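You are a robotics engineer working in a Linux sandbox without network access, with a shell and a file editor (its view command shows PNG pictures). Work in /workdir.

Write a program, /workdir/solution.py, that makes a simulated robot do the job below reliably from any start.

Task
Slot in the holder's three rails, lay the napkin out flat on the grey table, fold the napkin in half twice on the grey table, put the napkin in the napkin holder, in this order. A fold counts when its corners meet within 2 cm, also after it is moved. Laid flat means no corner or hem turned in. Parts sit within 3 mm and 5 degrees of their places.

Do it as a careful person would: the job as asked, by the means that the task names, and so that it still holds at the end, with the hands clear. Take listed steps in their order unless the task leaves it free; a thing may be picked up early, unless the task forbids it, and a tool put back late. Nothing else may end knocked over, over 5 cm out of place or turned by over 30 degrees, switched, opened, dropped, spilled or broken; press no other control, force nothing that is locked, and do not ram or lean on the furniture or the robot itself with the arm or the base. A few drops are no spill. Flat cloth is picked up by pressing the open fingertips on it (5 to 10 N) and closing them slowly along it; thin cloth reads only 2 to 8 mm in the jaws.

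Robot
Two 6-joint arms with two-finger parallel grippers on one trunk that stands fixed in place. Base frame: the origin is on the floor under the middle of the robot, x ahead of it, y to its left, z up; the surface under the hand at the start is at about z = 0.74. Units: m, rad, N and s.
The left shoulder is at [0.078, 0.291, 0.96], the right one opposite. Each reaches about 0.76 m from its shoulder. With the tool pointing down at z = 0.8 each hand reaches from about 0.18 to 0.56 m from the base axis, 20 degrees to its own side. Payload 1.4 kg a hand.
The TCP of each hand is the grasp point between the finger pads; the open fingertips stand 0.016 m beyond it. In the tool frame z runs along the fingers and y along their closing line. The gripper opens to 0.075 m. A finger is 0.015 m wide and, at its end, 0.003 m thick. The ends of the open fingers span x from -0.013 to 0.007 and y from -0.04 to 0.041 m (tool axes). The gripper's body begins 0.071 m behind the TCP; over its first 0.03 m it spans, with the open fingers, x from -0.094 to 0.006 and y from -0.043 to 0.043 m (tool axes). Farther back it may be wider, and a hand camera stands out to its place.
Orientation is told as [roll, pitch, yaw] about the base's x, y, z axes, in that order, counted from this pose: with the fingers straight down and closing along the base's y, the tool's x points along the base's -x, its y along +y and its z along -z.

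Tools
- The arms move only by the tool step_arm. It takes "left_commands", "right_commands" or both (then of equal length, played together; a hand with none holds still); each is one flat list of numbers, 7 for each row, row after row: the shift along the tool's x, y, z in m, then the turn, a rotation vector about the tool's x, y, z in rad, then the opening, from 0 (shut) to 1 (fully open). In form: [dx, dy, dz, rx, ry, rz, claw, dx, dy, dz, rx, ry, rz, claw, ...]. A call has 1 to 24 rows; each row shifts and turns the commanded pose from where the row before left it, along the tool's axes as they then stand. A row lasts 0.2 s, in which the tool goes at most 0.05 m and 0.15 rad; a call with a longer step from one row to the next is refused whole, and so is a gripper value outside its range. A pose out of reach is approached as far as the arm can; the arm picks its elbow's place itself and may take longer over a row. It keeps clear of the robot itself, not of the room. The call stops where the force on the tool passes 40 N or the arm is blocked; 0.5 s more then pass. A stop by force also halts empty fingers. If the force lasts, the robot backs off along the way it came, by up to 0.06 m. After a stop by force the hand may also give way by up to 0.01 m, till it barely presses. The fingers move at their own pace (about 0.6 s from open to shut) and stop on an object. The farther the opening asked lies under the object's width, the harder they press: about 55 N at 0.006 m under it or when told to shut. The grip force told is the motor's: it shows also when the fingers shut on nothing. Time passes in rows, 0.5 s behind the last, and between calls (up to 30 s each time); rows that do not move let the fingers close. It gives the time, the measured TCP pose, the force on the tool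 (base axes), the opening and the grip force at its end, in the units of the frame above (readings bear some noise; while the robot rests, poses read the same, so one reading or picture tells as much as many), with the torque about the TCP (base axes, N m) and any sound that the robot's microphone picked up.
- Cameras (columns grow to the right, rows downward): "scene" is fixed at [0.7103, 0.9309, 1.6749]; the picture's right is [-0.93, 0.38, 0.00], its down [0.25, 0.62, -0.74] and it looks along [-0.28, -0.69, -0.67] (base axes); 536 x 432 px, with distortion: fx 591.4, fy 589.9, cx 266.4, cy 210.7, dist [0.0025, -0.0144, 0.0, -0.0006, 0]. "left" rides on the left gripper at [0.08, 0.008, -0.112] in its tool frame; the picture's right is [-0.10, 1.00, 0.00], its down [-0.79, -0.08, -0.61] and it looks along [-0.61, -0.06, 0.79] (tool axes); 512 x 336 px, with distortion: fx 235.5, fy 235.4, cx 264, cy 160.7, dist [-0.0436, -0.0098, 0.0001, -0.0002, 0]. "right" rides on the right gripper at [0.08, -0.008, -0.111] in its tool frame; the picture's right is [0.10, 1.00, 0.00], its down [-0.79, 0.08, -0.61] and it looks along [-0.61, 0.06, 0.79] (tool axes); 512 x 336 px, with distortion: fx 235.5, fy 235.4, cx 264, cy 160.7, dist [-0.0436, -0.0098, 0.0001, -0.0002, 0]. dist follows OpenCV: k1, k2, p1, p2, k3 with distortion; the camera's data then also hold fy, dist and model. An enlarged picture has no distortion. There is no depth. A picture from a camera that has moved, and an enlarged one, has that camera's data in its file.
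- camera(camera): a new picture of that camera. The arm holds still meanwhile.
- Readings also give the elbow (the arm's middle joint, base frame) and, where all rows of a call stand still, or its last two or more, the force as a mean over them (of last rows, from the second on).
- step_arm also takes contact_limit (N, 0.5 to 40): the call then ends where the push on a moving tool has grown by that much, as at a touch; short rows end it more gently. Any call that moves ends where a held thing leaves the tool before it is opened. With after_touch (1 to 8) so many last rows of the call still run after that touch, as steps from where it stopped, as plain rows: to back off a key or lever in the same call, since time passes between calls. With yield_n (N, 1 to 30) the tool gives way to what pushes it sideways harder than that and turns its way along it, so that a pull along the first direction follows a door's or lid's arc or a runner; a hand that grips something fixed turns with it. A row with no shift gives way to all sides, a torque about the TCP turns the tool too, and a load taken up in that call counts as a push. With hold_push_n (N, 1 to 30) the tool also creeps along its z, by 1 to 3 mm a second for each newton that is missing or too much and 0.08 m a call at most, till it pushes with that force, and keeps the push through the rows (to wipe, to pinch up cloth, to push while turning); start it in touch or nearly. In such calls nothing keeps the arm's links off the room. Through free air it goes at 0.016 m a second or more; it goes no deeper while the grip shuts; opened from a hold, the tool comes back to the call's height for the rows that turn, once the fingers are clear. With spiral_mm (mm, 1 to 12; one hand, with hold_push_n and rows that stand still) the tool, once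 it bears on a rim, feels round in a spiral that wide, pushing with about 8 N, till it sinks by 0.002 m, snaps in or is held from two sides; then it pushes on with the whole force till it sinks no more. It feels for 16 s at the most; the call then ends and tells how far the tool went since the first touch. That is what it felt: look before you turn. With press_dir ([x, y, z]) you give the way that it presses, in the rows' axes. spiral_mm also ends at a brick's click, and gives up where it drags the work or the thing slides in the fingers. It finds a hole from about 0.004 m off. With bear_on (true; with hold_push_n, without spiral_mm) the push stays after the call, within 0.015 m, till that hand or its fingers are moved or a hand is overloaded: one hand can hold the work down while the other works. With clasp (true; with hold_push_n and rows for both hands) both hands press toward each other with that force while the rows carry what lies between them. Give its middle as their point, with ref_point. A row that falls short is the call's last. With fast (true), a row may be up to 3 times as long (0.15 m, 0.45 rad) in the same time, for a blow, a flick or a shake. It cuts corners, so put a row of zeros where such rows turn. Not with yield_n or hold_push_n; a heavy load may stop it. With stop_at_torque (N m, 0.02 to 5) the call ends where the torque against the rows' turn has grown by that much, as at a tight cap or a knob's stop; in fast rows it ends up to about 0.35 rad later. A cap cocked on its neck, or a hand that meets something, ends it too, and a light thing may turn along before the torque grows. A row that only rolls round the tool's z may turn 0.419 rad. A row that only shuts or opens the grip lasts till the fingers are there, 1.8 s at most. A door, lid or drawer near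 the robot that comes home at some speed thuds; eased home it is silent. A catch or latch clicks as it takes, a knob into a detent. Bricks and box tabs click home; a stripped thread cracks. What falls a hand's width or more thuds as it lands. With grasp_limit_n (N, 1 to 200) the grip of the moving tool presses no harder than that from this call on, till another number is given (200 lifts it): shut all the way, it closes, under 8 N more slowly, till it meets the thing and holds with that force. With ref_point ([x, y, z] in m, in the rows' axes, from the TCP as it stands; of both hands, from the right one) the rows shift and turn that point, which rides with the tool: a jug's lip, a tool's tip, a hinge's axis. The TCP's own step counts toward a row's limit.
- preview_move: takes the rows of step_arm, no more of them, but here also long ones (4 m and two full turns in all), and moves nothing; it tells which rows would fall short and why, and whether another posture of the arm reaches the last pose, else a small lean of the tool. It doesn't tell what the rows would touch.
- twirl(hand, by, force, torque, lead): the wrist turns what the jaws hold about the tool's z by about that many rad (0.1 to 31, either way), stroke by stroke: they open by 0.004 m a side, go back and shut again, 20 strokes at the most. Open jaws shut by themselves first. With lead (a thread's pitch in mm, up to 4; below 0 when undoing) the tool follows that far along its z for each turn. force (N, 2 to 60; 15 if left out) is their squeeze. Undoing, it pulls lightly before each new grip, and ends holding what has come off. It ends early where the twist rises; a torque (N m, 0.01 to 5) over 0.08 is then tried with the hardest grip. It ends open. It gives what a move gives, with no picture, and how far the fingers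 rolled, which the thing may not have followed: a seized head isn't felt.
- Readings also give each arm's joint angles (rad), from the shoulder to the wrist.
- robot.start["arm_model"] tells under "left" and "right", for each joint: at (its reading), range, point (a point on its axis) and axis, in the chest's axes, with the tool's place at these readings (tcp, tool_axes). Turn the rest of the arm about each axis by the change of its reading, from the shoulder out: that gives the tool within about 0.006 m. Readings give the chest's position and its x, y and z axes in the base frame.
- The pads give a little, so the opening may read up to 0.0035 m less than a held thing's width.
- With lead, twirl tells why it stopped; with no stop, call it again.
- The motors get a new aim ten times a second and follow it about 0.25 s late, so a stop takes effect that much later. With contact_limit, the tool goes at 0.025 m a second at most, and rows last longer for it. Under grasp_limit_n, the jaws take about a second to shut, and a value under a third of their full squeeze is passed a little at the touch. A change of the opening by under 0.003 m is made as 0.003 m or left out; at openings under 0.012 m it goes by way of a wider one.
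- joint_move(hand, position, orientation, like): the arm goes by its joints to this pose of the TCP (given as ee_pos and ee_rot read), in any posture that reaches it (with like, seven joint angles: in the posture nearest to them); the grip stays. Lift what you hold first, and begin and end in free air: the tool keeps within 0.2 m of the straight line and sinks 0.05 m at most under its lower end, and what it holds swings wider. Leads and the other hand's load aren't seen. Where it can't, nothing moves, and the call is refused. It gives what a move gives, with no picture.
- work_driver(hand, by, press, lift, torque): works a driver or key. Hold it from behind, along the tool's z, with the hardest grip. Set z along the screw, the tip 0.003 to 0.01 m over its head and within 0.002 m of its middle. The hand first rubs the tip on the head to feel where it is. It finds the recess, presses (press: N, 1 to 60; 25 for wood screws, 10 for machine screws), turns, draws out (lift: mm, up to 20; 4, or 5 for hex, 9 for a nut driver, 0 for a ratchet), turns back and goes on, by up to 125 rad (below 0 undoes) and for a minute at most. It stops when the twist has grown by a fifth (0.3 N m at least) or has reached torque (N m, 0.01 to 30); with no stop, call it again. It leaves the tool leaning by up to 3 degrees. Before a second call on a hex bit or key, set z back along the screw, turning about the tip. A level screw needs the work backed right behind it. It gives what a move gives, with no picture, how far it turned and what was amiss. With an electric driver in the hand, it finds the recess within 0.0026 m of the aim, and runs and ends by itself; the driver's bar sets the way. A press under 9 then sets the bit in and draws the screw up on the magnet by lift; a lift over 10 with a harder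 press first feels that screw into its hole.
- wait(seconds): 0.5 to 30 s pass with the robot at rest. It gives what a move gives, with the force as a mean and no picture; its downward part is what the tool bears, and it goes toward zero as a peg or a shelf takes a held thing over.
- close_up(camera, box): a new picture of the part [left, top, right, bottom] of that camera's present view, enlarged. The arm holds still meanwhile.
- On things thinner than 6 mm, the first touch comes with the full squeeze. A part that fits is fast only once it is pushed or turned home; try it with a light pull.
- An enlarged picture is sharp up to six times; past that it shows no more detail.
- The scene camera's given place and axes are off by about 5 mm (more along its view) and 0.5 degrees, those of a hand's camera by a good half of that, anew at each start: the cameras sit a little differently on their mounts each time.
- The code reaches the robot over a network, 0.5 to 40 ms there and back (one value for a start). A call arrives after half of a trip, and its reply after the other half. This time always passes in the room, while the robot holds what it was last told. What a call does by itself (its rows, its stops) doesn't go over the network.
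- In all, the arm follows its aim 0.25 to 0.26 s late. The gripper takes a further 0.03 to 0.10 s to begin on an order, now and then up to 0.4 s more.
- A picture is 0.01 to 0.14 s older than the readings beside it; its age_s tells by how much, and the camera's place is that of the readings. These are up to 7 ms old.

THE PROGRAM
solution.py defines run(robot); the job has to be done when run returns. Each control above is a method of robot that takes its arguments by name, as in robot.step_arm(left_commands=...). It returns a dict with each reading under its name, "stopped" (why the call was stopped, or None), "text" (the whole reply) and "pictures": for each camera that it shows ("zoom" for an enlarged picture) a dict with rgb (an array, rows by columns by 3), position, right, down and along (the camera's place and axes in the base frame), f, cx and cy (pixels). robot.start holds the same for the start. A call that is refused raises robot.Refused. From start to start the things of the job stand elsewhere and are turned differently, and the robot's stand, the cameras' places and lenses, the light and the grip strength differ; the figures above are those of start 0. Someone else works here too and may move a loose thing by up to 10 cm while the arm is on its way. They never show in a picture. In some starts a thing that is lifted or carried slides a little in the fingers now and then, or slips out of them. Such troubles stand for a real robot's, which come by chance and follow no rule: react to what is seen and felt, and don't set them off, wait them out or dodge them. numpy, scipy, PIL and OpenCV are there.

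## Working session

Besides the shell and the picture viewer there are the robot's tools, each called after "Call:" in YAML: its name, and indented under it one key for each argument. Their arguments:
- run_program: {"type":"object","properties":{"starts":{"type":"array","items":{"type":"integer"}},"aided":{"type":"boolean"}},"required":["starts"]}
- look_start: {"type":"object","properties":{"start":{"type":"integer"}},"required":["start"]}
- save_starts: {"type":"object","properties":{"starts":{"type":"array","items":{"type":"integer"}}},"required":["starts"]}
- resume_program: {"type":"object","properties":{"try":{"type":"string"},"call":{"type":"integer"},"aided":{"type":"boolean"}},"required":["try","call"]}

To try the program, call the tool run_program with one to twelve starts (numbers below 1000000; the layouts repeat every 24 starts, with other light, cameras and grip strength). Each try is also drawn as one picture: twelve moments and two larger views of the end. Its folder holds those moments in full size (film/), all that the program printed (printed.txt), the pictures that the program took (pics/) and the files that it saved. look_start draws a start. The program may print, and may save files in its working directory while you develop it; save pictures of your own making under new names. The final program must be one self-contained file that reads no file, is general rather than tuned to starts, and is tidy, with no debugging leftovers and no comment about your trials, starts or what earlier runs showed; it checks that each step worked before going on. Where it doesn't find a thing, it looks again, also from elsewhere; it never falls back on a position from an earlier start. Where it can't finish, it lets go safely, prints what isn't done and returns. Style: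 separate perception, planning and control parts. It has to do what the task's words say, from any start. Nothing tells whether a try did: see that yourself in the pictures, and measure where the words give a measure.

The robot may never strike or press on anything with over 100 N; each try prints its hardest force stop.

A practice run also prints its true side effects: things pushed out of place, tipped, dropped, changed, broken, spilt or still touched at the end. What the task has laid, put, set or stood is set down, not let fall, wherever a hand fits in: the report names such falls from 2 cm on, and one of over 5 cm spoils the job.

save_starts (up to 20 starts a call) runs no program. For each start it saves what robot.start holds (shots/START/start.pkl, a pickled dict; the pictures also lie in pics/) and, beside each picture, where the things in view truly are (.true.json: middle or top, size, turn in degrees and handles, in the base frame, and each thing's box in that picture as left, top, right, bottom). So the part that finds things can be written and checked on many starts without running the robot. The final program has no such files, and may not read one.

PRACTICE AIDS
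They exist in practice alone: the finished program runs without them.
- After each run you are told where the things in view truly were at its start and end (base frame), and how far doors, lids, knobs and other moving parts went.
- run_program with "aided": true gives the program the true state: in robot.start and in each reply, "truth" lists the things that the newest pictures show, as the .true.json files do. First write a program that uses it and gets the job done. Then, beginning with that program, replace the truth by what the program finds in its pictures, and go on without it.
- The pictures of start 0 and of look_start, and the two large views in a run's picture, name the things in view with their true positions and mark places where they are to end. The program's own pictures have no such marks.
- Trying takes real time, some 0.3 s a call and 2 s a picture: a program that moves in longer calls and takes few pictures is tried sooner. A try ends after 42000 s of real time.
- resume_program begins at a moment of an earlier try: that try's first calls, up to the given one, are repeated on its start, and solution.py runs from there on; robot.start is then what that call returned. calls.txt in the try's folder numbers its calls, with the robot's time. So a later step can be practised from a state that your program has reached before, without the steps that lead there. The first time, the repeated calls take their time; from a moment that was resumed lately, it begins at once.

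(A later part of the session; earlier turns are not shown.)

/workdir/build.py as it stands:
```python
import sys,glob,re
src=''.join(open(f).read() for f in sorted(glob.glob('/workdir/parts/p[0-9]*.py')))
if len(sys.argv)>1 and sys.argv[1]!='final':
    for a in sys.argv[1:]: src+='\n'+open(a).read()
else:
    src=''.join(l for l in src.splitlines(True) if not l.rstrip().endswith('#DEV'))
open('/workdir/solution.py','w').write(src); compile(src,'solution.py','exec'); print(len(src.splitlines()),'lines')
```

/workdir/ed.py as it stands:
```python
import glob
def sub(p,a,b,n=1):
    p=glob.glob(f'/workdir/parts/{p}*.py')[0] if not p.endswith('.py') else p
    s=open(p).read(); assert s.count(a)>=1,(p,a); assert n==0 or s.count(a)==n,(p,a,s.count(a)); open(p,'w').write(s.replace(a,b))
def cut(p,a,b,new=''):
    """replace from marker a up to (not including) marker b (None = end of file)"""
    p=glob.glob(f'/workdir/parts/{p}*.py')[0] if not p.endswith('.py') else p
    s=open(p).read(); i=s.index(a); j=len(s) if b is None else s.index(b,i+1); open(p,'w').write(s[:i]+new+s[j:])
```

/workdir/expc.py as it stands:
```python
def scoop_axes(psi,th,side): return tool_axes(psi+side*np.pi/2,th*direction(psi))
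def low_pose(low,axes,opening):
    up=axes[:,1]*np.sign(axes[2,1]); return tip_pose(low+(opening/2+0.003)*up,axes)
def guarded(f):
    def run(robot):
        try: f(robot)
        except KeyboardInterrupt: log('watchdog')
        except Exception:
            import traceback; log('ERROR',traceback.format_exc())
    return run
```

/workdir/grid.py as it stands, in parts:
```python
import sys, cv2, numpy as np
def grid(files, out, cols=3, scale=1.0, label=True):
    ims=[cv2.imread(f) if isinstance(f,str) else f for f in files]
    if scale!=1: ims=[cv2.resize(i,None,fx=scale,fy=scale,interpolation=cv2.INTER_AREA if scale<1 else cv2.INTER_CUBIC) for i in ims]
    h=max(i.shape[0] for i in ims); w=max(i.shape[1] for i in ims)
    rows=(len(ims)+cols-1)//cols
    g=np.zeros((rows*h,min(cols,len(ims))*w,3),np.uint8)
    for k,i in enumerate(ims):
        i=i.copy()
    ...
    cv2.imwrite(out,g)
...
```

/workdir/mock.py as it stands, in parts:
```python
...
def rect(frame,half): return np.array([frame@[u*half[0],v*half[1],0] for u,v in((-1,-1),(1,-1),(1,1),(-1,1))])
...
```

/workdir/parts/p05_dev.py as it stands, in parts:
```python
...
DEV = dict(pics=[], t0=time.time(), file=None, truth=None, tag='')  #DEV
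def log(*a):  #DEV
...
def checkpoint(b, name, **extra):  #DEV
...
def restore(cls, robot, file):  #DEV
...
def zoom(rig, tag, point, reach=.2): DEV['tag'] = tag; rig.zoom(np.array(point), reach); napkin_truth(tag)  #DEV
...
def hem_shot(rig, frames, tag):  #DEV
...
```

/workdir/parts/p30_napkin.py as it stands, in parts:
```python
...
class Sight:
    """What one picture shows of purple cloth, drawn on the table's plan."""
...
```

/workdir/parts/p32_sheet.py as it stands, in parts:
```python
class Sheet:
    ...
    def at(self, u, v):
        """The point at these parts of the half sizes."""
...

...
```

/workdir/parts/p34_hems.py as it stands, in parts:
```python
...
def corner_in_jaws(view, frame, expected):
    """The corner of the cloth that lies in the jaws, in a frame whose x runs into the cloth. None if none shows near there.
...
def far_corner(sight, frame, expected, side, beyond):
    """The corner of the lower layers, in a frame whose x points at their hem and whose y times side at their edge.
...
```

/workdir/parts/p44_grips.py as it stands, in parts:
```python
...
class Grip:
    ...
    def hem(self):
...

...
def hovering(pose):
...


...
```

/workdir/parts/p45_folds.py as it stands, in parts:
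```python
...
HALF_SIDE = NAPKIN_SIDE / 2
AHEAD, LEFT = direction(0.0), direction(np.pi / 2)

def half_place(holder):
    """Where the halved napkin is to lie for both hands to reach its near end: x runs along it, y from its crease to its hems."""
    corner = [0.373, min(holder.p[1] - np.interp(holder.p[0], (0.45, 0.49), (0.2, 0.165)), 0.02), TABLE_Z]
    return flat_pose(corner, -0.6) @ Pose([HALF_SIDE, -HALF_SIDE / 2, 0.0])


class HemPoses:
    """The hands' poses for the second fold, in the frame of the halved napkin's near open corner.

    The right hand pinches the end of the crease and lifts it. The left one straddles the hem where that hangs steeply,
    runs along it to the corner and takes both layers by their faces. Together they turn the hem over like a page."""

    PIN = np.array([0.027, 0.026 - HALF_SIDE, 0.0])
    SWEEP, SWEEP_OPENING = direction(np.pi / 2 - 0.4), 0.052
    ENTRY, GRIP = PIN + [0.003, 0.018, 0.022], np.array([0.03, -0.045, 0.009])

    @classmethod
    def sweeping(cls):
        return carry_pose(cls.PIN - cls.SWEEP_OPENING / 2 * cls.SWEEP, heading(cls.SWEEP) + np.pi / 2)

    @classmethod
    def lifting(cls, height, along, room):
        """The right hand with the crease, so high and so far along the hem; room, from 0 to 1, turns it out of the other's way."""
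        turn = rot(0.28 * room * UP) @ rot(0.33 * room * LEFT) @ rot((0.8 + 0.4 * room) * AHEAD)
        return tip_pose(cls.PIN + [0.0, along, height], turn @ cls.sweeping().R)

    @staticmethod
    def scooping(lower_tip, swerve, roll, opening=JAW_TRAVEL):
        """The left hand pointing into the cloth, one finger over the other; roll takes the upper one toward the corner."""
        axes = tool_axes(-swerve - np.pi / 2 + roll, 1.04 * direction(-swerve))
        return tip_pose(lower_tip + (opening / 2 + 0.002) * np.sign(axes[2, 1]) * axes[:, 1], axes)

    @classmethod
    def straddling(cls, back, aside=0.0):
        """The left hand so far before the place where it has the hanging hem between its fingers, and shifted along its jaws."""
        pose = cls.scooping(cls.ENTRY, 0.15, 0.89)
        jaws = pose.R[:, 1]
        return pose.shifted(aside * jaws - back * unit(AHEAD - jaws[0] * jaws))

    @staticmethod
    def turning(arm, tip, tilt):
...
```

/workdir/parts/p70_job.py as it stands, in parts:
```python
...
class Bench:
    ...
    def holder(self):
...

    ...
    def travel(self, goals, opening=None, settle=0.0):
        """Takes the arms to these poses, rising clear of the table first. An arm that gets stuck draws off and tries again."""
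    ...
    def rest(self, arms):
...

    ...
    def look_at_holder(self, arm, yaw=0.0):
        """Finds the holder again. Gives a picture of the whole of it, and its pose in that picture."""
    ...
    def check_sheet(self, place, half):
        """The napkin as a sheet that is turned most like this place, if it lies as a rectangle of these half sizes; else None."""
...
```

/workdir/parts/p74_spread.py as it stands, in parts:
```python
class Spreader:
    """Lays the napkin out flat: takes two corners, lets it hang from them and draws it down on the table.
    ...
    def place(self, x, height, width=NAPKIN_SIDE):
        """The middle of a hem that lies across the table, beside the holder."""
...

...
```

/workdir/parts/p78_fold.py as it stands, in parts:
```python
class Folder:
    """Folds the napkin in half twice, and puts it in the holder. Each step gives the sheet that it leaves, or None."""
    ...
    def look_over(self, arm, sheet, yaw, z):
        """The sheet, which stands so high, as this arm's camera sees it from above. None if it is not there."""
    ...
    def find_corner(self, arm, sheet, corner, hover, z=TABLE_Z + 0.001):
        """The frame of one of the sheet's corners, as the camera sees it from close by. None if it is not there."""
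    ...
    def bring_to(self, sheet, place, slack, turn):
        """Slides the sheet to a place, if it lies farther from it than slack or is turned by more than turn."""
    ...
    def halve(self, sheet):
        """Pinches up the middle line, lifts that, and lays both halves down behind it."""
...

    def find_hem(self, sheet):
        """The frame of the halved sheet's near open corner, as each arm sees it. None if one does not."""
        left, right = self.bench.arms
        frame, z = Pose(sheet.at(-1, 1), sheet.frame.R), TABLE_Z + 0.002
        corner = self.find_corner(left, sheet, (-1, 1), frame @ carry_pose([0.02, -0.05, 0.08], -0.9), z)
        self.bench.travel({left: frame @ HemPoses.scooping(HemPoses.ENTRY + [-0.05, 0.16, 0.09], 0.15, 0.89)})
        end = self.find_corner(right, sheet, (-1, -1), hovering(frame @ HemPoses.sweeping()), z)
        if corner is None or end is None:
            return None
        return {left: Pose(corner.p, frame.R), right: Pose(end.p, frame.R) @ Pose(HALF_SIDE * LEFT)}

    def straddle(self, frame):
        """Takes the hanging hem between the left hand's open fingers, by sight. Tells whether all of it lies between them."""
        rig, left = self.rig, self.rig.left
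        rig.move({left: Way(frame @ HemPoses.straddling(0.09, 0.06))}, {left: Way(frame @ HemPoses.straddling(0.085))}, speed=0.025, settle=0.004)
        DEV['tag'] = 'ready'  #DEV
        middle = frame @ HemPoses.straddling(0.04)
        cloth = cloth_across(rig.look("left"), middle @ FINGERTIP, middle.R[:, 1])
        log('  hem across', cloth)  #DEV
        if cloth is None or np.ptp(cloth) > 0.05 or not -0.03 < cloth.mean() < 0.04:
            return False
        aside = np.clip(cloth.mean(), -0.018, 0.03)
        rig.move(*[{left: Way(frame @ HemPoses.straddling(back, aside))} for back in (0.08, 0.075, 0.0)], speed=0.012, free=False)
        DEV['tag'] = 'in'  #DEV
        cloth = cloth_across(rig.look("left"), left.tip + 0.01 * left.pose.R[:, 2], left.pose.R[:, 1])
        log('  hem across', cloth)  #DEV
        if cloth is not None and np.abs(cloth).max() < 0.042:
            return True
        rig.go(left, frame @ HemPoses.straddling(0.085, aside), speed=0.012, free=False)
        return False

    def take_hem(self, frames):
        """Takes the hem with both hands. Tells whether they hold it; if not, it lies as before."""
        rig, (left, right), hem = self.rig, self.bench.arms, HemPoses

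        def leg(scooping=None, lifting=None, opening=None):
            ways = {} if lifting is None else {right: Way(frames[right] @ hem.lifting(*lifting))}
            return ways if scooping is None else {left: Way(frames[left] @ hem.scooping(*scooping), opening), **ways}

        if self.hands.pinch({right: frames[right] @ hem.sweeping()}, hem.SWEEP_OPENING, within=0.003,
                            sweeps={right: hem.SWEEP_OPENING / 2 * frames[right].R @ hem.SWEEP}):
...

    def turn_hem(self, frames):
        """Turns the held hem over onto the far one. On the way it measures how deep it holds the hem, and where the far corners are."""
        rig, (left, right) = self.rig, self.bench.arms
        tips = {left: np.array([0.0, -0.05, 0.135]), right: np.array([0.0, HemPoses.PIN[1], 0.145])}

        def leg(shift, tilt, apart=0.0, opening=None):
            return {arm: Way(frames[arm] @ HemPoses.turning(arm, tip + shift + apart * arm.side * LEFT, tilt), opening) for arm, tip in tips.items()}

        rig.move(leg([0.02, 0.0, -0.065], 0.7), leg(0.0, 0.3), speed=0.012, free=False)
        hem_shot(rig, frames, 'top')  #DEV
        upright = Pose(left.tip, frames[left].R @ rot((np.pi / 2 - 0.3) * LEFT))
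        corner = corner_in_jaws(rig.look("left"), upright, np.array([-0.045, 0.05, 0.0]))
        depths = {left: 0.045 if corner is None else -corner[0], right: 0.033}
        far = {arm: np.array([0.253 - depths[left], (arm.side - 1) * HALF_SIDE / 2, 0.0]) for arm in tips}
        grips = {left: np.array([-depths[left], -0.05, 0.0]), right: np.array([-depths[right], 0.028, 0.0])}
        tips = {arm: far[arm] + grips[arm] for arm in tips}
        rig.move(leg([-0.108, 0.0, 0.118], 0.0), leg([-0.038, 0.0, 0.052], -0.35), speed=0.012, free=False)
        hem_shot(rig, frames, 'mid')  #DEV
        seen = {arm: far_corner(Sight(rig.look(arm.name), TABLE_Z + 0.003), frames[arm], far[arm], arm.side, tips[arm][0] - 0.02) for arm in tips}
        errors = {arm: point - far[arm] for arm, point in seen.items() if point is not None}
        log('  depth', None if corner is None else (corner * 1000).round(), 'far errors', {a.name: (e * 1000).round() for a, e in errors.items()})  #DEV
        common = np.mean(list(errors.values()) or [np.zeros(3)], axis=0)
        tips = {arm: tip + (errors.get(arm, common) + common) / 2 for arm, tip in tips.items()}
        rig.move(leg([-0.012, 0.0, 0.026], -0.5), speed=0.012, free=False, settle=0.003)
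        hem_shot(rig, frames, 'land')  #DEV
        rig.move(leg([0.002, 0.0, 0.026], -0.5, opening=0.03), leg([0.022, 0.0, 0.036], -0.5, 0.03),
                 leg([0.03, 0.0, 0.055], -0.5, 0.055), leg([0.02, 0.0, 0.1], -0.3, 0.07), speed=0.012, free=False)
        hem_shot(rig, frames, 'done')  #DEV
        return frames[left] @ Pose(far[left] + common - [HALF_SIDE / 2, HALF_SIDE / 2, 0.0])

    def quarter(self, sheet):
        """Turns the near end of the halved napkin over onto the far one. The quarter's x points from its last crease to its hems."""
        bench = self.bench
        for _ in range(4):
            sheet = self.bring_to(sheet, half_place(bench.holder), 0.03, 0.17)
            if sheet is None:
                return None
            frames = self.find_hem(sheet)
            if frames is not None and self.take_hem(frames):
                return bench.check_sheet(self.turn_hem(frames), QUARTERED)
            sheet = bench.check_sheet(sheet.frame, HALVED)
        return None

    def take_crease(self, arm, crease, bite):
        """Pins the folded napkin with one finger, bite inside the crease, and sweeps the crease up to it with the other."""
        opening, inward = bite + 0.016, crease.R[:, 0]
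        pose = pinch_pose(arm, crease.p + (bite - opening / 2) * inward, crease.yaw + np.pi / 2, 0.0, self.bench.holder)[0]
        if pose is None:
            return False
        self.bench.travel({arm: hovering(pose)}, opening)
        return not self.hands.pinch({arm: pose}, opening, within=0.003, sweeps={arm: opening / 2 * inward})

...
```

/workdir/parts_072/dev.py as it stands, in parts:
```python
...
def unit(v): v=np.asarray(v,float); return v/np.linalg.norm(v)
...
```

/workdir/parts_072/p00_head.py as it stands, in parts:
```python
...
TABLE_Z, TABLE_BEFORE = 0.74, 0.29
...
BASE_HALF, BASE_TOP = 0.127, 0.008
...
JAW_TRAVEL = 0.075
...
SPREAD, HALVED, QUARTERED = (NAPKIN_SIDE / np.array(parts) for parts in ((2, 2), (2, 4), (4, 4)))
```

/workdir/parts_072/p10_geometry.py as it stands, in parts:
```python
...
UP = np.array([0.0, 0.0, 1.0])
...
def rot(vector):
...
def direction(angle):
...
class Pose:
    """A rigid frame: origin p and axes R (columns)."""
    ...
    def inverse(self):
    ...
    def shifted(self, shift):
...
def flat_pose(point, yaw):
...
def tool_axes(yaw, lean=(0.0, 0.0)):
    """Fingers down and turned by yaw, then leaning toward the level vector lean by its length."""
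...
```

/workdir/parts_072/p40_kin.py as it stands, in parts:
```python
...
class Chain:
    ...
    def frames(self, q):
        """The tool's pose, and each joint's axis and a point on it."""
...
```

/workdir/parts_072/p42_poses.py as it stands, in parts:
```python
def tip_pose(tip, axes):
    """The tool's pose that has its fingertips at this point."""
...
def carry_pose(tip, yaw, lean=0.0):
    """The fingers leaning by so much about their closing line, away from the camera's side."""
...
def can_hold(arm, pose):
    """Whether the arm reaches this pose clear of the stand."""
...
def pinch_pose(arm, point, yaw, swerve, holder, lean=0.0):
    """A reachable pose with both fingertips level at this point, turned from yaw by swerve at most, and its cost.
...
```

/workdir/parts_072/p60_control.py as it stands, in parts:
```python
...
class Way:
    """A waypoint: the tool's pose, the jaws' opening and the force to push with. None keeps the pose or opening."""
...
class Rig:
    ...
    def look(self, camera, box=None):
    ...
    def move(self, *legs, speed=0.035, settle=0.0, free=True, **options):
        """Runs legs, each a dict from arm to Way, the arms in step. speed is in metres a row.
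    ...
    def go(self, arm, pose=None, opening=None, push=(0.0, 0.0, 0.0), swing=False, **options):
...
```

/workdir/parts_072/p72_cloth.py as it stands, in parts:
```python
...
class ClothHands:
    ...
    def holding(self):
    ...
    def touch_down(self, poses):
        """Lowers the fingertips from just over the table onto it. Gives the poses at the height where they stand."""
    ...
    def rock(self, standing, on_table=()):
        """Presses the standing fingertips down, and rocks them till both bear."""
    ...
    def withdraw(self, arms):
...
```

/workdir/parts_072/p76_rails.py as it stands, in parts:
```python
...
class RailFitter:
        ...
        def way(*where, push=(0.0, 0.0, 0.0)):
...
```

```bash
cd /workdir && rm -rf parts_076; cp -r parts parts_076; cat > e.py <<'E'
from ed import *
cut('p45','def half_place(',None,'''def half_place(holder):
    """Where the halved napkin is to lie for both hands to reach its near end: x runs along it, y from its crease to its hems."""
    corner = [0.385, min(holder.p[1] - np.interp(holder.p[0], (0.45, 0.49), (0.205, 0.17)), 0.02), TABLE_Z]
    return flat_pose(corner, -0.55) @ Pose([HALF_SIDE, -HALF_SIDE / 2, 0.0])


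def scoop_pose(lower_tip, way, roll, opening, lean=1.04):
    """A hand that points this way with one finger over the other, as flat as the table lets it.

    At no roll the camera is on its left, and roll takes it down."""
    axes = tool_axes(way - np.pi / 2 + roll, lean * direction(way))
    return tip_pose(np.asarray(lower_tip) + (opening / 2 + 0.002) * np.sign(axes[2, 1]) * axes[:, 1], axes)


class HemPoses:
    """The hands' poses for the second fold, in the frame of the halved napkin's near open corner.

    The right hand takes the end of the crease and lifts it. The left one straddles the hem where that hangs steeply,
    runs along it to the corner and takes both layers by their faces. Together they turn the hem over like a page."""

    CREASE = flat_pose([0.032, -HALF_SIDE, 0.0], np.pi / 2)
    HOLD = CREASE @ [0.028, 0.0, 0.0]
    ENTRY, GRIP = HOLD + [0.0, 0.018, 0.022], np.array([0.03, -0.045, 0.009])

    @classmethod
    def lifting(cls, height, along, room):
        """The right hand with the crease, so high and so far along the hem; room, from 0 to 1, turns it out of the other's way."""
        return scoop_pose(cls.HOLD + [0.0, along, height], np.pi / 2 + 0.15 + 0.25 * room, -0.7 * room, 0.0, 1.04 + 0.16 * room)

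    @classmethod
    def straddling(cls, back, aside=0.0):
        """The left hand so far before the place where it has the hanging hem between its fingers, and shifted along its jaws."""
        pose = scoop_pose(cls.ENTRY, -0.15, 0.89, JAW_TRAVEL)
        jaws = pose.R[:, 1]
        return pose.shifted(aside * jaws - back * unit(AHEAD - jaws[0] * jaws))

    @staticmethod
    def turning(arm, tip, tilt):
        """A hand that holds the hem upright, leaning in from its side; tilt points the fingers ahead."""
        return tip_pose(tip, rot(-tilt * LEFT) @ tool_axes(-np.pi / 2, (-0.6 if arm.side > 0 else 0.75) * LEFT))
''')
cut('p78','''    def find_hem(''','''    def straddle(''','''    def find_hem(self, sheet):
        """The frame of the halved sheet's near open corner, as each arm sees it. None if one does not."""
        left, right = self.bench.arms
        frame, z = Pose(sheet.at(-1, 1), sheet.frame.R), TABLE_Z + 0.002
        corner = self.find_corner(left, sheet, (-1, 1), frame @ carry_pose([0.02, -0.05, 0.08], -0.9), z)
        self.bench.travel({left: frame @ carry_pose([0.0, 0.08, 0.1], -0.9, 0.3)})
        end = self.find_corner(right, sheet, (-1, -1), frame @ carry_pose([0.03, 0.02 - HALF_SIDE, 0.08], 1.3), z)
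        if corner is None or end is None:
            return None
        return {left: Pose(corner.p, frame.R), right: Pose(end.p, frame.R) @ Pose(HALF_SIDE * LEFT)}

    def scoop(self, arm, crease, way, roll, depth, spot):
        """Takes a crease, whose x points into the cloth, so deep by its faces. Tells whether the hand holds it.

        One finger rests on the table like a dustpan, and the other hand, pressing on a spot, slides the napkin up it."""
        rig, other, inward, opening = self.rig, self.rig.other(arm), crease.R[:, 0], 0.04
        stroke = (depth + 0.011) * inward

        def pan(x, z, opening=opening):
            return crease @ scoop_pose([x, 0.0, z], way, roll, opening)

        pressing = pinch_pose(other, crease @ spot - stroke, crease.yaw + np.pi, 1.1, self.bench.holder, 0.4)[0]
        if pressing is None:
            return False
        pressing = pressing.shifted(stroke)
        self.bench.travel({arm: pan(-0.025, 0.07), other: hovering(pressing)}, opening)
        rig.move({arm: Way(pan(-0.011, 0.012)), other: Way(pressing.shifted(0.015 * UP), 0.06)}, speed=0.025, settle=0.003)
        self.hands.rock(self.hands.touch_down({other: pressing}))
        rig.go(arm, pan(-0.011, -0.004), push=-4.0 * UP, speed=0.006, free=False)
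        zoom(rig, 'z-pan', crease.p, .1); DEV['tag'] = 'pan'; rig.look(arm.name)  #DEV
        begin = other.goal
        rig.go(other, begin.shifted(-stroke - 0.01 * inward), push=-6.0 * UP, speed=0.008, free=False)
        zoom(rig, 'z-under', crease.p, .1); DEV['tag'] = 'under'; rig.look(arm.name)  #DEV
        rig.move({arm: Way(pan(-0.011, 0.008)), other: Way(other.pose, push=-6.0 * UP)}, {arm: Way(pan(-0.011, 0.01, 0.0), 0.0)}, {arm: Way()}, speed=0.009, free=False)
        log('  scooped', arm.width, ((other.pose.p - begin.p) @ inward * 1000).round())  #DEV
        rig.move({arm: Way(pan(depth, 0.012, 0.0)), other: Way(begin.shifted(0.008 * inward), push=-6.0 * UP)}, speed=0.01, free=False)
        self.hands.withdraw([other] if arm in self.hands.holding() else [arm, other])
        return arm in self.hands.holding()

''')
cut('p78','''        def leg(scooping=None''','''    def quarter(''','''        def tracing(tip, swerve=0.5, roll=0.0, opening=JAW_TRAVEL):
            return {left: Way(frames[left] @ scoop_pose(tip, -swerve, roll, opening), opening)}

        def lifting(*where):
            return {right: Way(frames[right] @ hem.lifting(*where))}

        if not self.scoop(right, frames[right] @ hem.CREASE, 0.15, 0.0, 0.028, [0.085, -0.035, 0.0]):
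            return False
        rig.move({left: Way(frames[left] @ hem.straddling(0.09, 0.1), JAW_TRAVEL)}, lifting(0.05, 0.005, 0.5), lifting(0.09, 0.03, 1.0), speed=0.02, settle=0.004)
        hem_shot(rig, frames, 'ready')  #DEV
        if self.straddle(frames[left]):
            rig.move(tracing(hem.ENTRY + [0.0, 0.025, -0.006], 0.25, 0.6) | lifting(0.07, 0.0, 1.0),
                     tracing(hem.GRIP) | lifting(0.04, -0.006, 0.4), speed=0.012, free=False)
            hem_shot(rig, frames, 'aside')  #DEV
            rig.move(tracing(hem.GRIP + 0.003 * UP, opening=0.0), {left: Way()}, speed=0.009, free=False)
            if len(self.hands.holding()) == 2:
                return True
            rig.move(tracing(hem.GRIP, opening=0.02), tracing(hem.GRIP + [-0.04, 0.06, 0.02], opening=0.02), speed=0.015, free=False)
        rig.move(tracing(hem.GRIP + [-0.05, 0.07, 0.1], 0.3, 0.5), lifting(0.05, -0.01, 0.5), lifting(0.01, -0.015, 0.0),
                 {right: Way(opening=0.02)}, lifting(0.025, -0.06, 0.0), lifting(0.09, -0.06, 0.0), speed=0.018, free=False)
        return False

    def turn_hem(self, frames):
        """Turns the held hem over onto the far one. On the way it measures how deep it holds the hem, and where the far corners are."""
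        rig, (left, right) = self.rig, self.bench.arms
        tips = {left: np.array([0.0, -0.05, 0.135]), right: np.array([0.0, HemPoses.HOLD[1], 0.145])}

        def pose(arm, shift, least):
            """The hand tilts as little more than least as it can."""
            poses = [frames[arm] @ HemPoses.turning(arm, tips[arm] + shift, tilt) for tilt in np.arange(least, 0.61, 0.1)]
            return next((pose for pose in poses if can_hold(arm, pose)), poses[-1])

        def leg(shift, least):
            return {arm: Way(pose(arm, shift, least)) for arm in tips}

        rig.move(leg([0.02, 0.0, -0.065], 0.6), leg(0.0, 0.3), speed=0.012, free=False)
        hem_shot(rig, frames, 'top')  #DEV
        upright = Pose(left.tip, frames[left].R @ rot((np.pi / 2 - 0.3) * LEFT))
        corner = corner_in_jaws(rig.look("left"), upright, np.array([-0.035, 0.05, 0.0]))
        depth = 0.048 if corner is None else 0.019 - corner[0]
        far = {arm: np.array([0.268 - depth, (arm.side - 1) * HALF_SIDE / 2, 0.0]) for arm in tips}
        tips = {left: far[left] - [depth + 0.008, 0.05, 0.0], right: far[right] + [-0.045, 0.028, 0.0]}
        rig.move(leg([-0.095, 0.0, 0.115], 0.15), leg([-0.025, 0.0, 0.052], 0.15), speed=0.012, free=False)
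        hem_shot(rig, frames, 'mid')  #DEV
        seen = {arm: far_corner(Sight(rig.look(arm.name), TABLE_Z + 0.003), frames[arm], far[arm], arm.side, tips[arm][0]) for arm in tips}
        errors = {arm: point - far[arm] for arm, point in seen.items() if point is not None}
        log('  depth', None if corner is None else (corner * 1000).round(), 'far errors', {a.name: (e * 1000).round() for a, e in errors.items()})  #DEV
        tips = {arm: tip + errors.get(arm, errors.get(rig.other(arm), 0.0)) for arm, tip in tips.items()}
        ends = {arm: pose(arm, JAW_TRAVEL / 2 * AHEAD, 0.15) for arm in tips}
        ahead = frames[left].R[:, 0]
        pins = {arm: end.shifted(-JAW_TRAVEL / 2 * ahead) for arm, end in ends.items()}
        rig.move({arm: Way(pin.shifted(0.026 * UP)) for arm, pin in pins.items()}, speed=0.012, free=False, settle=0.003)
        hem_shot(rig, frames, 'land'); log('  tilts', [round(float(p.R[2, 1]), 2) for p in pins.values()])  #DEV
        rig.move({left: Way(pins[left], push=-4.0 * UP), right: Way(pins[right].shifted(0.014 * UP))}, speed=0.008, free=False)
        hem_shot(rig, frames, 'pin')  #DEV
        rig.move({arm: Way(arm.goal.shifted(0.032 * np.sign(arm.goal.R[:, 1] @ ahead) * arm.goal.R[:, 1]), 0.064, arm.push) for arm in tips}, speed=0.008, free=False)
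        hem_shot(rig, frames, 'open')  #DEV
        self.hands.withdraw(tips)
        hem_shot(rig, frames, 'done')  #DEV
        return frames[left] @ Pose(far[left] + errors.get(left, 0.0) - [HALF_SIDE / 2, HALF_SIDE / 2, 0.0])

''')
cut('p78','''    def take_crease(''',None,'''    def tow_in(self, arm):
        """Draws the held crease over the right rail, and lays it down before the left one. Gives the napkin's place."""
        inside = self.bench.holder @ flat_pose([0.0, 0.0, BASE_TOP], -np.pi / 2)

        def station(x, z, lean, opening=0.0):
            return {arm: Way(inside @ scoop_pose([x, -0.005, z], 0.0, np.pi, opening, lean), opening)}

        self.rig.move(station(0.2, 0.066, 0.85), station(0.11, 0.066, 0.7), station(0.05, 0.06, 0.6), station(-0.04, 0.028, 0.6),
                      station(-0.052, 0.014, 0.55), speed=0.015, settle=0.003)
        zoom(self.rig, 'z-laid', inside.p)  #DEV
        self.rig.move(station(-0.068, 0.014, 0.3, 0.03), station(-0.085, 0.028, 0.1, 0.04), station(-0.085, 0.08, 0.1, 0.04), speed=0.012, free=False)
        return inside

    def put_in_holder(self, sheet):
        """Turns the quarter's last crease to the holder, scoops it up and draws it in."""
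        bench, arm = self.bench, self.rig.left
        for _ in range(4):
            bench.look_at_holder(arm)
            beside = flat_pose(bench.holder @ [-0.015, -0.35, 0.0], bench.holder.yaw - 1.5)
            sheet = self.bring_to(sheet, beside, 0.03, 0.15)
            if sheet is None:
                return None
            seen = self.look_over(arm, sheet, -0.7, TABLE_Z + 0.008)
            if seen is not None and self.scoop(arm, flat_pose(seen.at(-1, 0), seen.frame.yaw), 0.0, np.pi, 0.038, [0.085, 0.0, 0.0]):
                inside = self.tow_in(arm)
                sheet = bench.check_sheet(inside, QUARTERED)
                return sheet if sheet is not None and np.abs(inside.inverse() @ sheet.frame.p)[:2].max() < 0.03 else None
            sheet = bench.check_sheet(sheet.frame, QUARTERED)
        return None
''')
E
python e.py; cat > exp.py <<'E'
@guarded
def run(robot):
    b,extra=restore(Bench,robot,'/workdir/runs/064_start114/ck_half.pkl'); DEV['limit']=500; DEV['judge']=lambda *a:True
    f=Folder(b); s=f.quarter(b.check_sheet(half_place(b.holder),HALVED)); checkpoint(b,'quarter')
    if s: log('PUT',f.put_in_holder(s))
E
python build.py expc.py exp.py; python --version; cat > mock2.py <<'E'
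from mock import *
import lib
for H in eval(sys.argv[1]):
    m,b=bench(0,H); f=Folder(b); b.rest(b.arms); lib.DEV['judge']=lambda *a:True
    lib.cloth_across=lambda *a:np.array([-.01,.01]); lib.corner_in_jaws=lambda *a:None; lib.far_corner=lambda *a:None
    sl=f.hands.slide
    def slide(spots,motion): r=sl(spots,motion); m.poly=motion@m.poly; return r
    f.hands.slide=slide
    def wrapm(name,half,get=lambda r,*a:r):
        o=getattr(f,name)
        def g(*a): r=o(*a); m.poly=rect(get(r,*a),half); print(H,name,round(m.t),round(m.mingap,3),round(m.minstand,3)); m.mingap=m.minstand=1; return r
        setattr(f,name,g)
    wrapm('turn_hem',QUARTERED); wrapm('tow_in',QUARTERED); wrapm('lay',HALVED,lambda *a:half_place(b.holder))
    fr=flat_pose(Spreader(b).place(.44,0),0); m.poly=rect(fr,SPREAD)
    s=f.halve(b.check_sheet(fr,SPREAD)); s=f.quarter(s); print(f.put_in_holder(s))
E
python mock2.py '[(.54,.205),(.49,.105)]' 2>&1 | cut -c1-170 | tail -70
```

```text
2687 lines
Python 3.13.15
  corner left (-1, np.float64(1.0)) 134 [0.7 3.3 0. ] -0.009
  corner left (1, np.float64(1.0)) 130 [-0.4 -3.6  0. ] -0.008
  over right 447 [ 1.3 -1.   0. ] -0.007 [329. 331.]
  corner right (-1, np.float64(-1.0)) 134 [-1.4 -1.6  0. ] 0.008
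  corner right (1, np.float64(-1.0)) 132 [1.7 2.8 0. ] 0.01
FOLD {'left': [0.44, 0.021, 0.74, -1.57, 0.2], 'right': [0.441, -0.274, 0.74, -1.57, 0.3]}
  slips {'left': np.float64(0.4), 'right': np.float64(-0.4)}
  pressed left [-16.1  12.4 -24.9] tilt -3.5
  pressed right [-17.5  -2.9 -17.4] tilt -3.3
  widths {'left': 0.0025, 'right': 0.0025} 0.045
  widths [0.0025, 0.0025]
  widths [0.0025, 0.0025]
(0.54, 0.205) lay 57 0.057 0.028
SHEET [ 484. -133.] -0.55 [330. 167.] rim [2. 2. 2. 1. 1.] unseen 0 place [ 483. -137.] -0.55
  corner left (-1, 1) 131 [ 0.5 -1.   0. ] 0.009
  corner right (-1, -1) 134 [ 2.8 -5.6  0. ] 0.003
  pressed left [-17.4  16.2 -29.9] tilt -4.7
  scooped 0.0025 -37.0
  hem across [-0.01  0.01]
  hem across [-0.01  0.01]
  depth None far errors {}
  tilts [0.43, 0.52]
(0.54, 0.205) turn_hem 119 0.001 0.016
SHEET [ 462. -111.] -0.55 [164. 165.] rim [2. 2. 2. 1. 1.] unseen 0 place [ 460. -119.] -0.55
SLIDE ('right', array([ 0.462, -0.111,  0.74 ]), array([ 0.525, -0.145,  0.74 ]), -0.95)
  pressed right [ -8.2  -0.1 -20.7] tilt 1.1
SHEET [ 519. -140.] -1.5 [165. 164.] rim [2. 2. 1. 1. 1.] unseen 0 place [ 525. -145.] -1.5
  over left 383 [ 1.5 -5.2  0. ] 0.002 [161. 161.]
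  pressed right [-20.7  -6.4 -25.4] tilt 4.1
  scooped 0.0025 -49.0
(0.54, 0.205) tow_in 174 -0.016 0.089
SHEET [541. 211.] -1.57 [164. 164.] rim [2. 1. 1. 1. 1.] unseen 0 place [540. 205.] -1.57
<lib.Sheet object at 0x7fafd10f70b0>
  cal chi 0.0 err [0. 0. 0.]
  cal chi 0.0 err [0. 0. 0.]
SHEET [ 440. -226.] 0.0 [330. 331.] rim [2. 2. 1. 1. 1.] unseen 0 place [ 440. -227.] 0.0
  over left 631 [ 1.2 -1.6  0. ] 0.005 [330. 332.]
  corner left (-1, np.float64(1.0)) 133 [0.6 2.5 0. ] -0.0
  corner left (1, np.float64(1.0)) 130 [-2.5 -1.   0. ] 0.01
  over right 446 [-0.2 -1.7  0. ] -0.007 [329. 330.]
  corner right (-1, np.float64(-1.0)) 133 [ 0.3 -0.8  0. ] 0.011
  corner right (1, np.float64(-1.0)) 135 [ 3.1 -0.9  0. ] 0.008
FOLD {'left': [0.44, -0.078, 0.74, -1.57, 0.3], 'right': [0.441, -0.375, 0.74, -1.57, 0.3]}
  slips {'left': np.float64(0.5), 'right': np.float64(0.0)}
  pressed left [-16.7  19.7 -32.7] tilt -3.7
  pressed right [-19.9   2.2 -18.4] tilt -3.7
  widths {'left': 0.0025, 'right': 0.0025} 0.045
  widths [0.0025, 0.0025]
  widths [0.0025, 0.0025]
(0.49, 0.105) lay 58 0.068 0.032
SHEET [ 484. -217.] -0.55 [330. 167.] rim [2. 1. 1. 1. 1.] unseen 0 place [ 483. -222.] -0.55
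  corner left (-1, 1) 130 [ 1.3 -2.3  0. ] 0.006
  corner right (-1, -1) 135 [ 2.4 -5.8  0. ] 0.001
  pressed left [-17.6  30.9 -42. ] tilt -4.8
  scooped 0.0025 -29.0
  hem across [-0.01  0.01]
  hem across [-0.01  0.01]
  depth None far errors {}
  tilts [0.52, 0.15]
(0.49, 0.105) turn_hem 123 0.004 0.015
SHEET [ 462. -197.] -0.55 [164. 165.] rim [2. 2. 1. 1. 1.] unseen 0 place [ 460. -206.] -0.55
SLIDE ('right', array([ 0.462, -0.197,  0.74 ]), array([ 0.475, -0.245,  0.74 ]), -0.95)
  pressed right [ -9.3   1.  -21.3] tilt 1.2
SHEET [ 468. -240.] -1.5 [165. 164.] rim [2. 2. 2. 1. 1.] unseen 0 place [ 475. -245.] -1.5
  over left 395 [ 0.5 -4.   0. ] -0.003 [161. 161.]
  pressed right [-16.6  -0.1 -17.4] tilt 3.2
  scooped 0.0025 -55.0
(0.49, 0.105) tow_in 179 -0.011 0.085
SHEET [492. 111.] -1.57 [164. 165.] rim [2. 1. 1. 1. 1.] unseen 0 place [490. 105.] -1.57
<lib.Sheet object at 0x7fafd10f6090>
```

```bash
cd /workdir && ls && wc -l parts/*.py && cat exp.py && cat parts/p45*.py
```

```text
an1.py
an10.py
an11.py
an12.py
an13.py
an14.py
an15.py
an16.py
an2.py
an3.py
an4.py
an5.py
an6.py
an7.py
an8.py
an9.py
build.py
coll.pkl
crop.py
ds.pkl
ds.py
ds1.log
ds1.pkl
ds2.pkl
dv.py
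e.py
e1.py
e2.py
e3.py
ed.py
err.pkl
err2.pkl
exp.py
exp_full.py
exp_turn.py
expc.py
fz.py
gr.py
grid.py
hm.py
lg.sh
lib.py
lying.pkl
mock.py
mock2.py
parts
parts_039
parts_043
parts_049
parts_050
parts_061
parts_072
parts_076
pics
pin.py
plan.py
pv.py
rt.py
runs
sheet.py
shots
solution.py
st.py
start0
sv.py
t1.py
t10.py
t11.py
t12.py
t13.py
t14.py
t15.py
t16.py
t17.py
t18.py
t19.py
t2.py
t20.py
t21.py
t22.py
t23.py
t24.py
t25.py
t26.py
t27.py
t28.py
t29.py
t3.py
t30.py
t31.py
t32.py
t33.py
t4.py
t40.py
t41.py
t42.py
t43.py
t44.py
t45.py
t46.py
t47.py
t48.py
t49.py
t5.py
t51.py
t52.py
t53.py
t54.py
t6.py
t7.py
t8.py
t9.py
tl.sh
v.py
view
zc.py
    18 parts/base0.py
    93 parts/dev.py
    35 parts/p00_head.py
    66 parts/p05_dev.py
    91 parts/p10_geometry.py
   182 parts/p20_view.py
   100 parts/p22_holder.py
    93 parts/p24_calibration.py
   116 parts/p26_rails.py
   112 parts/p30_napkin.py
    62 parts/p32_sheet.py
    40 parts/p34_hems.py
   108 parts/p40_kin.py
   120 parts/p42_poses.py
   153 parts/p44_grips.py
    50 parts/p45_folds.py
    97 parts/p46_slots.py
   239 parts/p60_control.py
   134 parts/p70_job.py
   145 parts/p72_cloth.py
   173 parts/p74_spread.py
   233 parts/p76_rails.py
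   281 parts/p78_fold.py
    40 parts/p90_run.py
  2781 total
@guarded
def run(robot):
    b,extra=restore(Bench,robot,'/workdir/runs/064_start114/ck_half.pkl'); DEV['limit']=500; DEV['judge']=lambda *a:True
    f=Folder(b); s=f.quarter(b.check_sheet(half_place(b.holder),HALVED)); checkpoint(b,'quarter')
    if s: log('PUT',f.put_in_holder(s))


# =============================================================================
# Planning: the folds
# =============================================================================

HALF_SIDE = NAPKIN_SIDE / 2
AHEAD, LEFT = direction(0.0), direction(np.pi / 2)


def half_place(holder):
    """Where the halved napkin is to lie for both hands to reach its near end: x runs along it, y from its crease to its hems."""
    corner = [0.385, min(holder.p[1] - np.interp(holder.p[0], (0.45, 0.49), (0.205, 0.17)), 0.02), TABLE_Z]
    return flat_pose(corner, -0.55) @ Pose([HALF_SIDE, -HALF_SIDE / 2, 0.0])


def scoop_pose(lower_tip, way, roll, opening, lean=1.04):
    """A hand that points this way with one finger over the other, as flat as the table lets it.

    At no roll the camera is on its left, and roll takes it down."""
    axes = tool_axes(way - np.pi / 2 + roll, lean * direction(way))
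    return tip_pose(np.asarray(lower_tip) + (opening / 2 + 0.002) * np.sign(axes[2, 1]) * axes[:, 1], axes)


class HemPoses:
    """The hands' poses for the second fold, in the frame of the halved napkin's near open corner.

    The right hand takes the end of the crease and lifts it. The left one straddles the hem where that hangs steeply,
    runs along it to the corner and takes both layers by their faces. Together they turn the hem over like a page."""

    CREASE = flat_pose([0.032, -HALF_SIDE, 0.0], np.pi / 2)
    HOLD = CREASE @ [0.028, 0.0, 0.0]
    ENTRY, GRIP = HOLD + [0.0, 0.018, 0.022], np.array([0.03, -0.045, 0.009])

    @classmethod
    def lifting(cls, height, along, room):
        """The right hand with the crease, so high and so far along the hem; room, from 0 to 1, turns it out of the other's way."""
        return scoop_pose(cls.HOLD + [0.0, along, height], np.pi / 2 + 0.15 + 0.25 * room, -0.7 * room, 0.0, 1.04 + 0.16 * room)

    @classmethod
    def straddling(cls, back, aside=0.0):
        """The left hand so far before the place where it has the hanging hem between its fingers, and shifted along its jaws."""
        pose = scoop_pose(cls.ENTRY, -0.15, 0.89, JAW_TRAVEL)
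        jaws = pose.R[:, 1]
        return pose.shifted(aside * jaws - back * unit(AHEAD - jaws[0] * jaws))

    @staticmethod
    def turning(arm, tip, tilt):
        """A hand that holds the hem upright, leaning in from its side; tilt points the fingers ahead."""
        return tip_pose(tip, rot(-tilt * LEFT) @ tool_axes(-np.pi / 2, (-0.6 if arm.side > 0 else 0.75) * LEFT))
```

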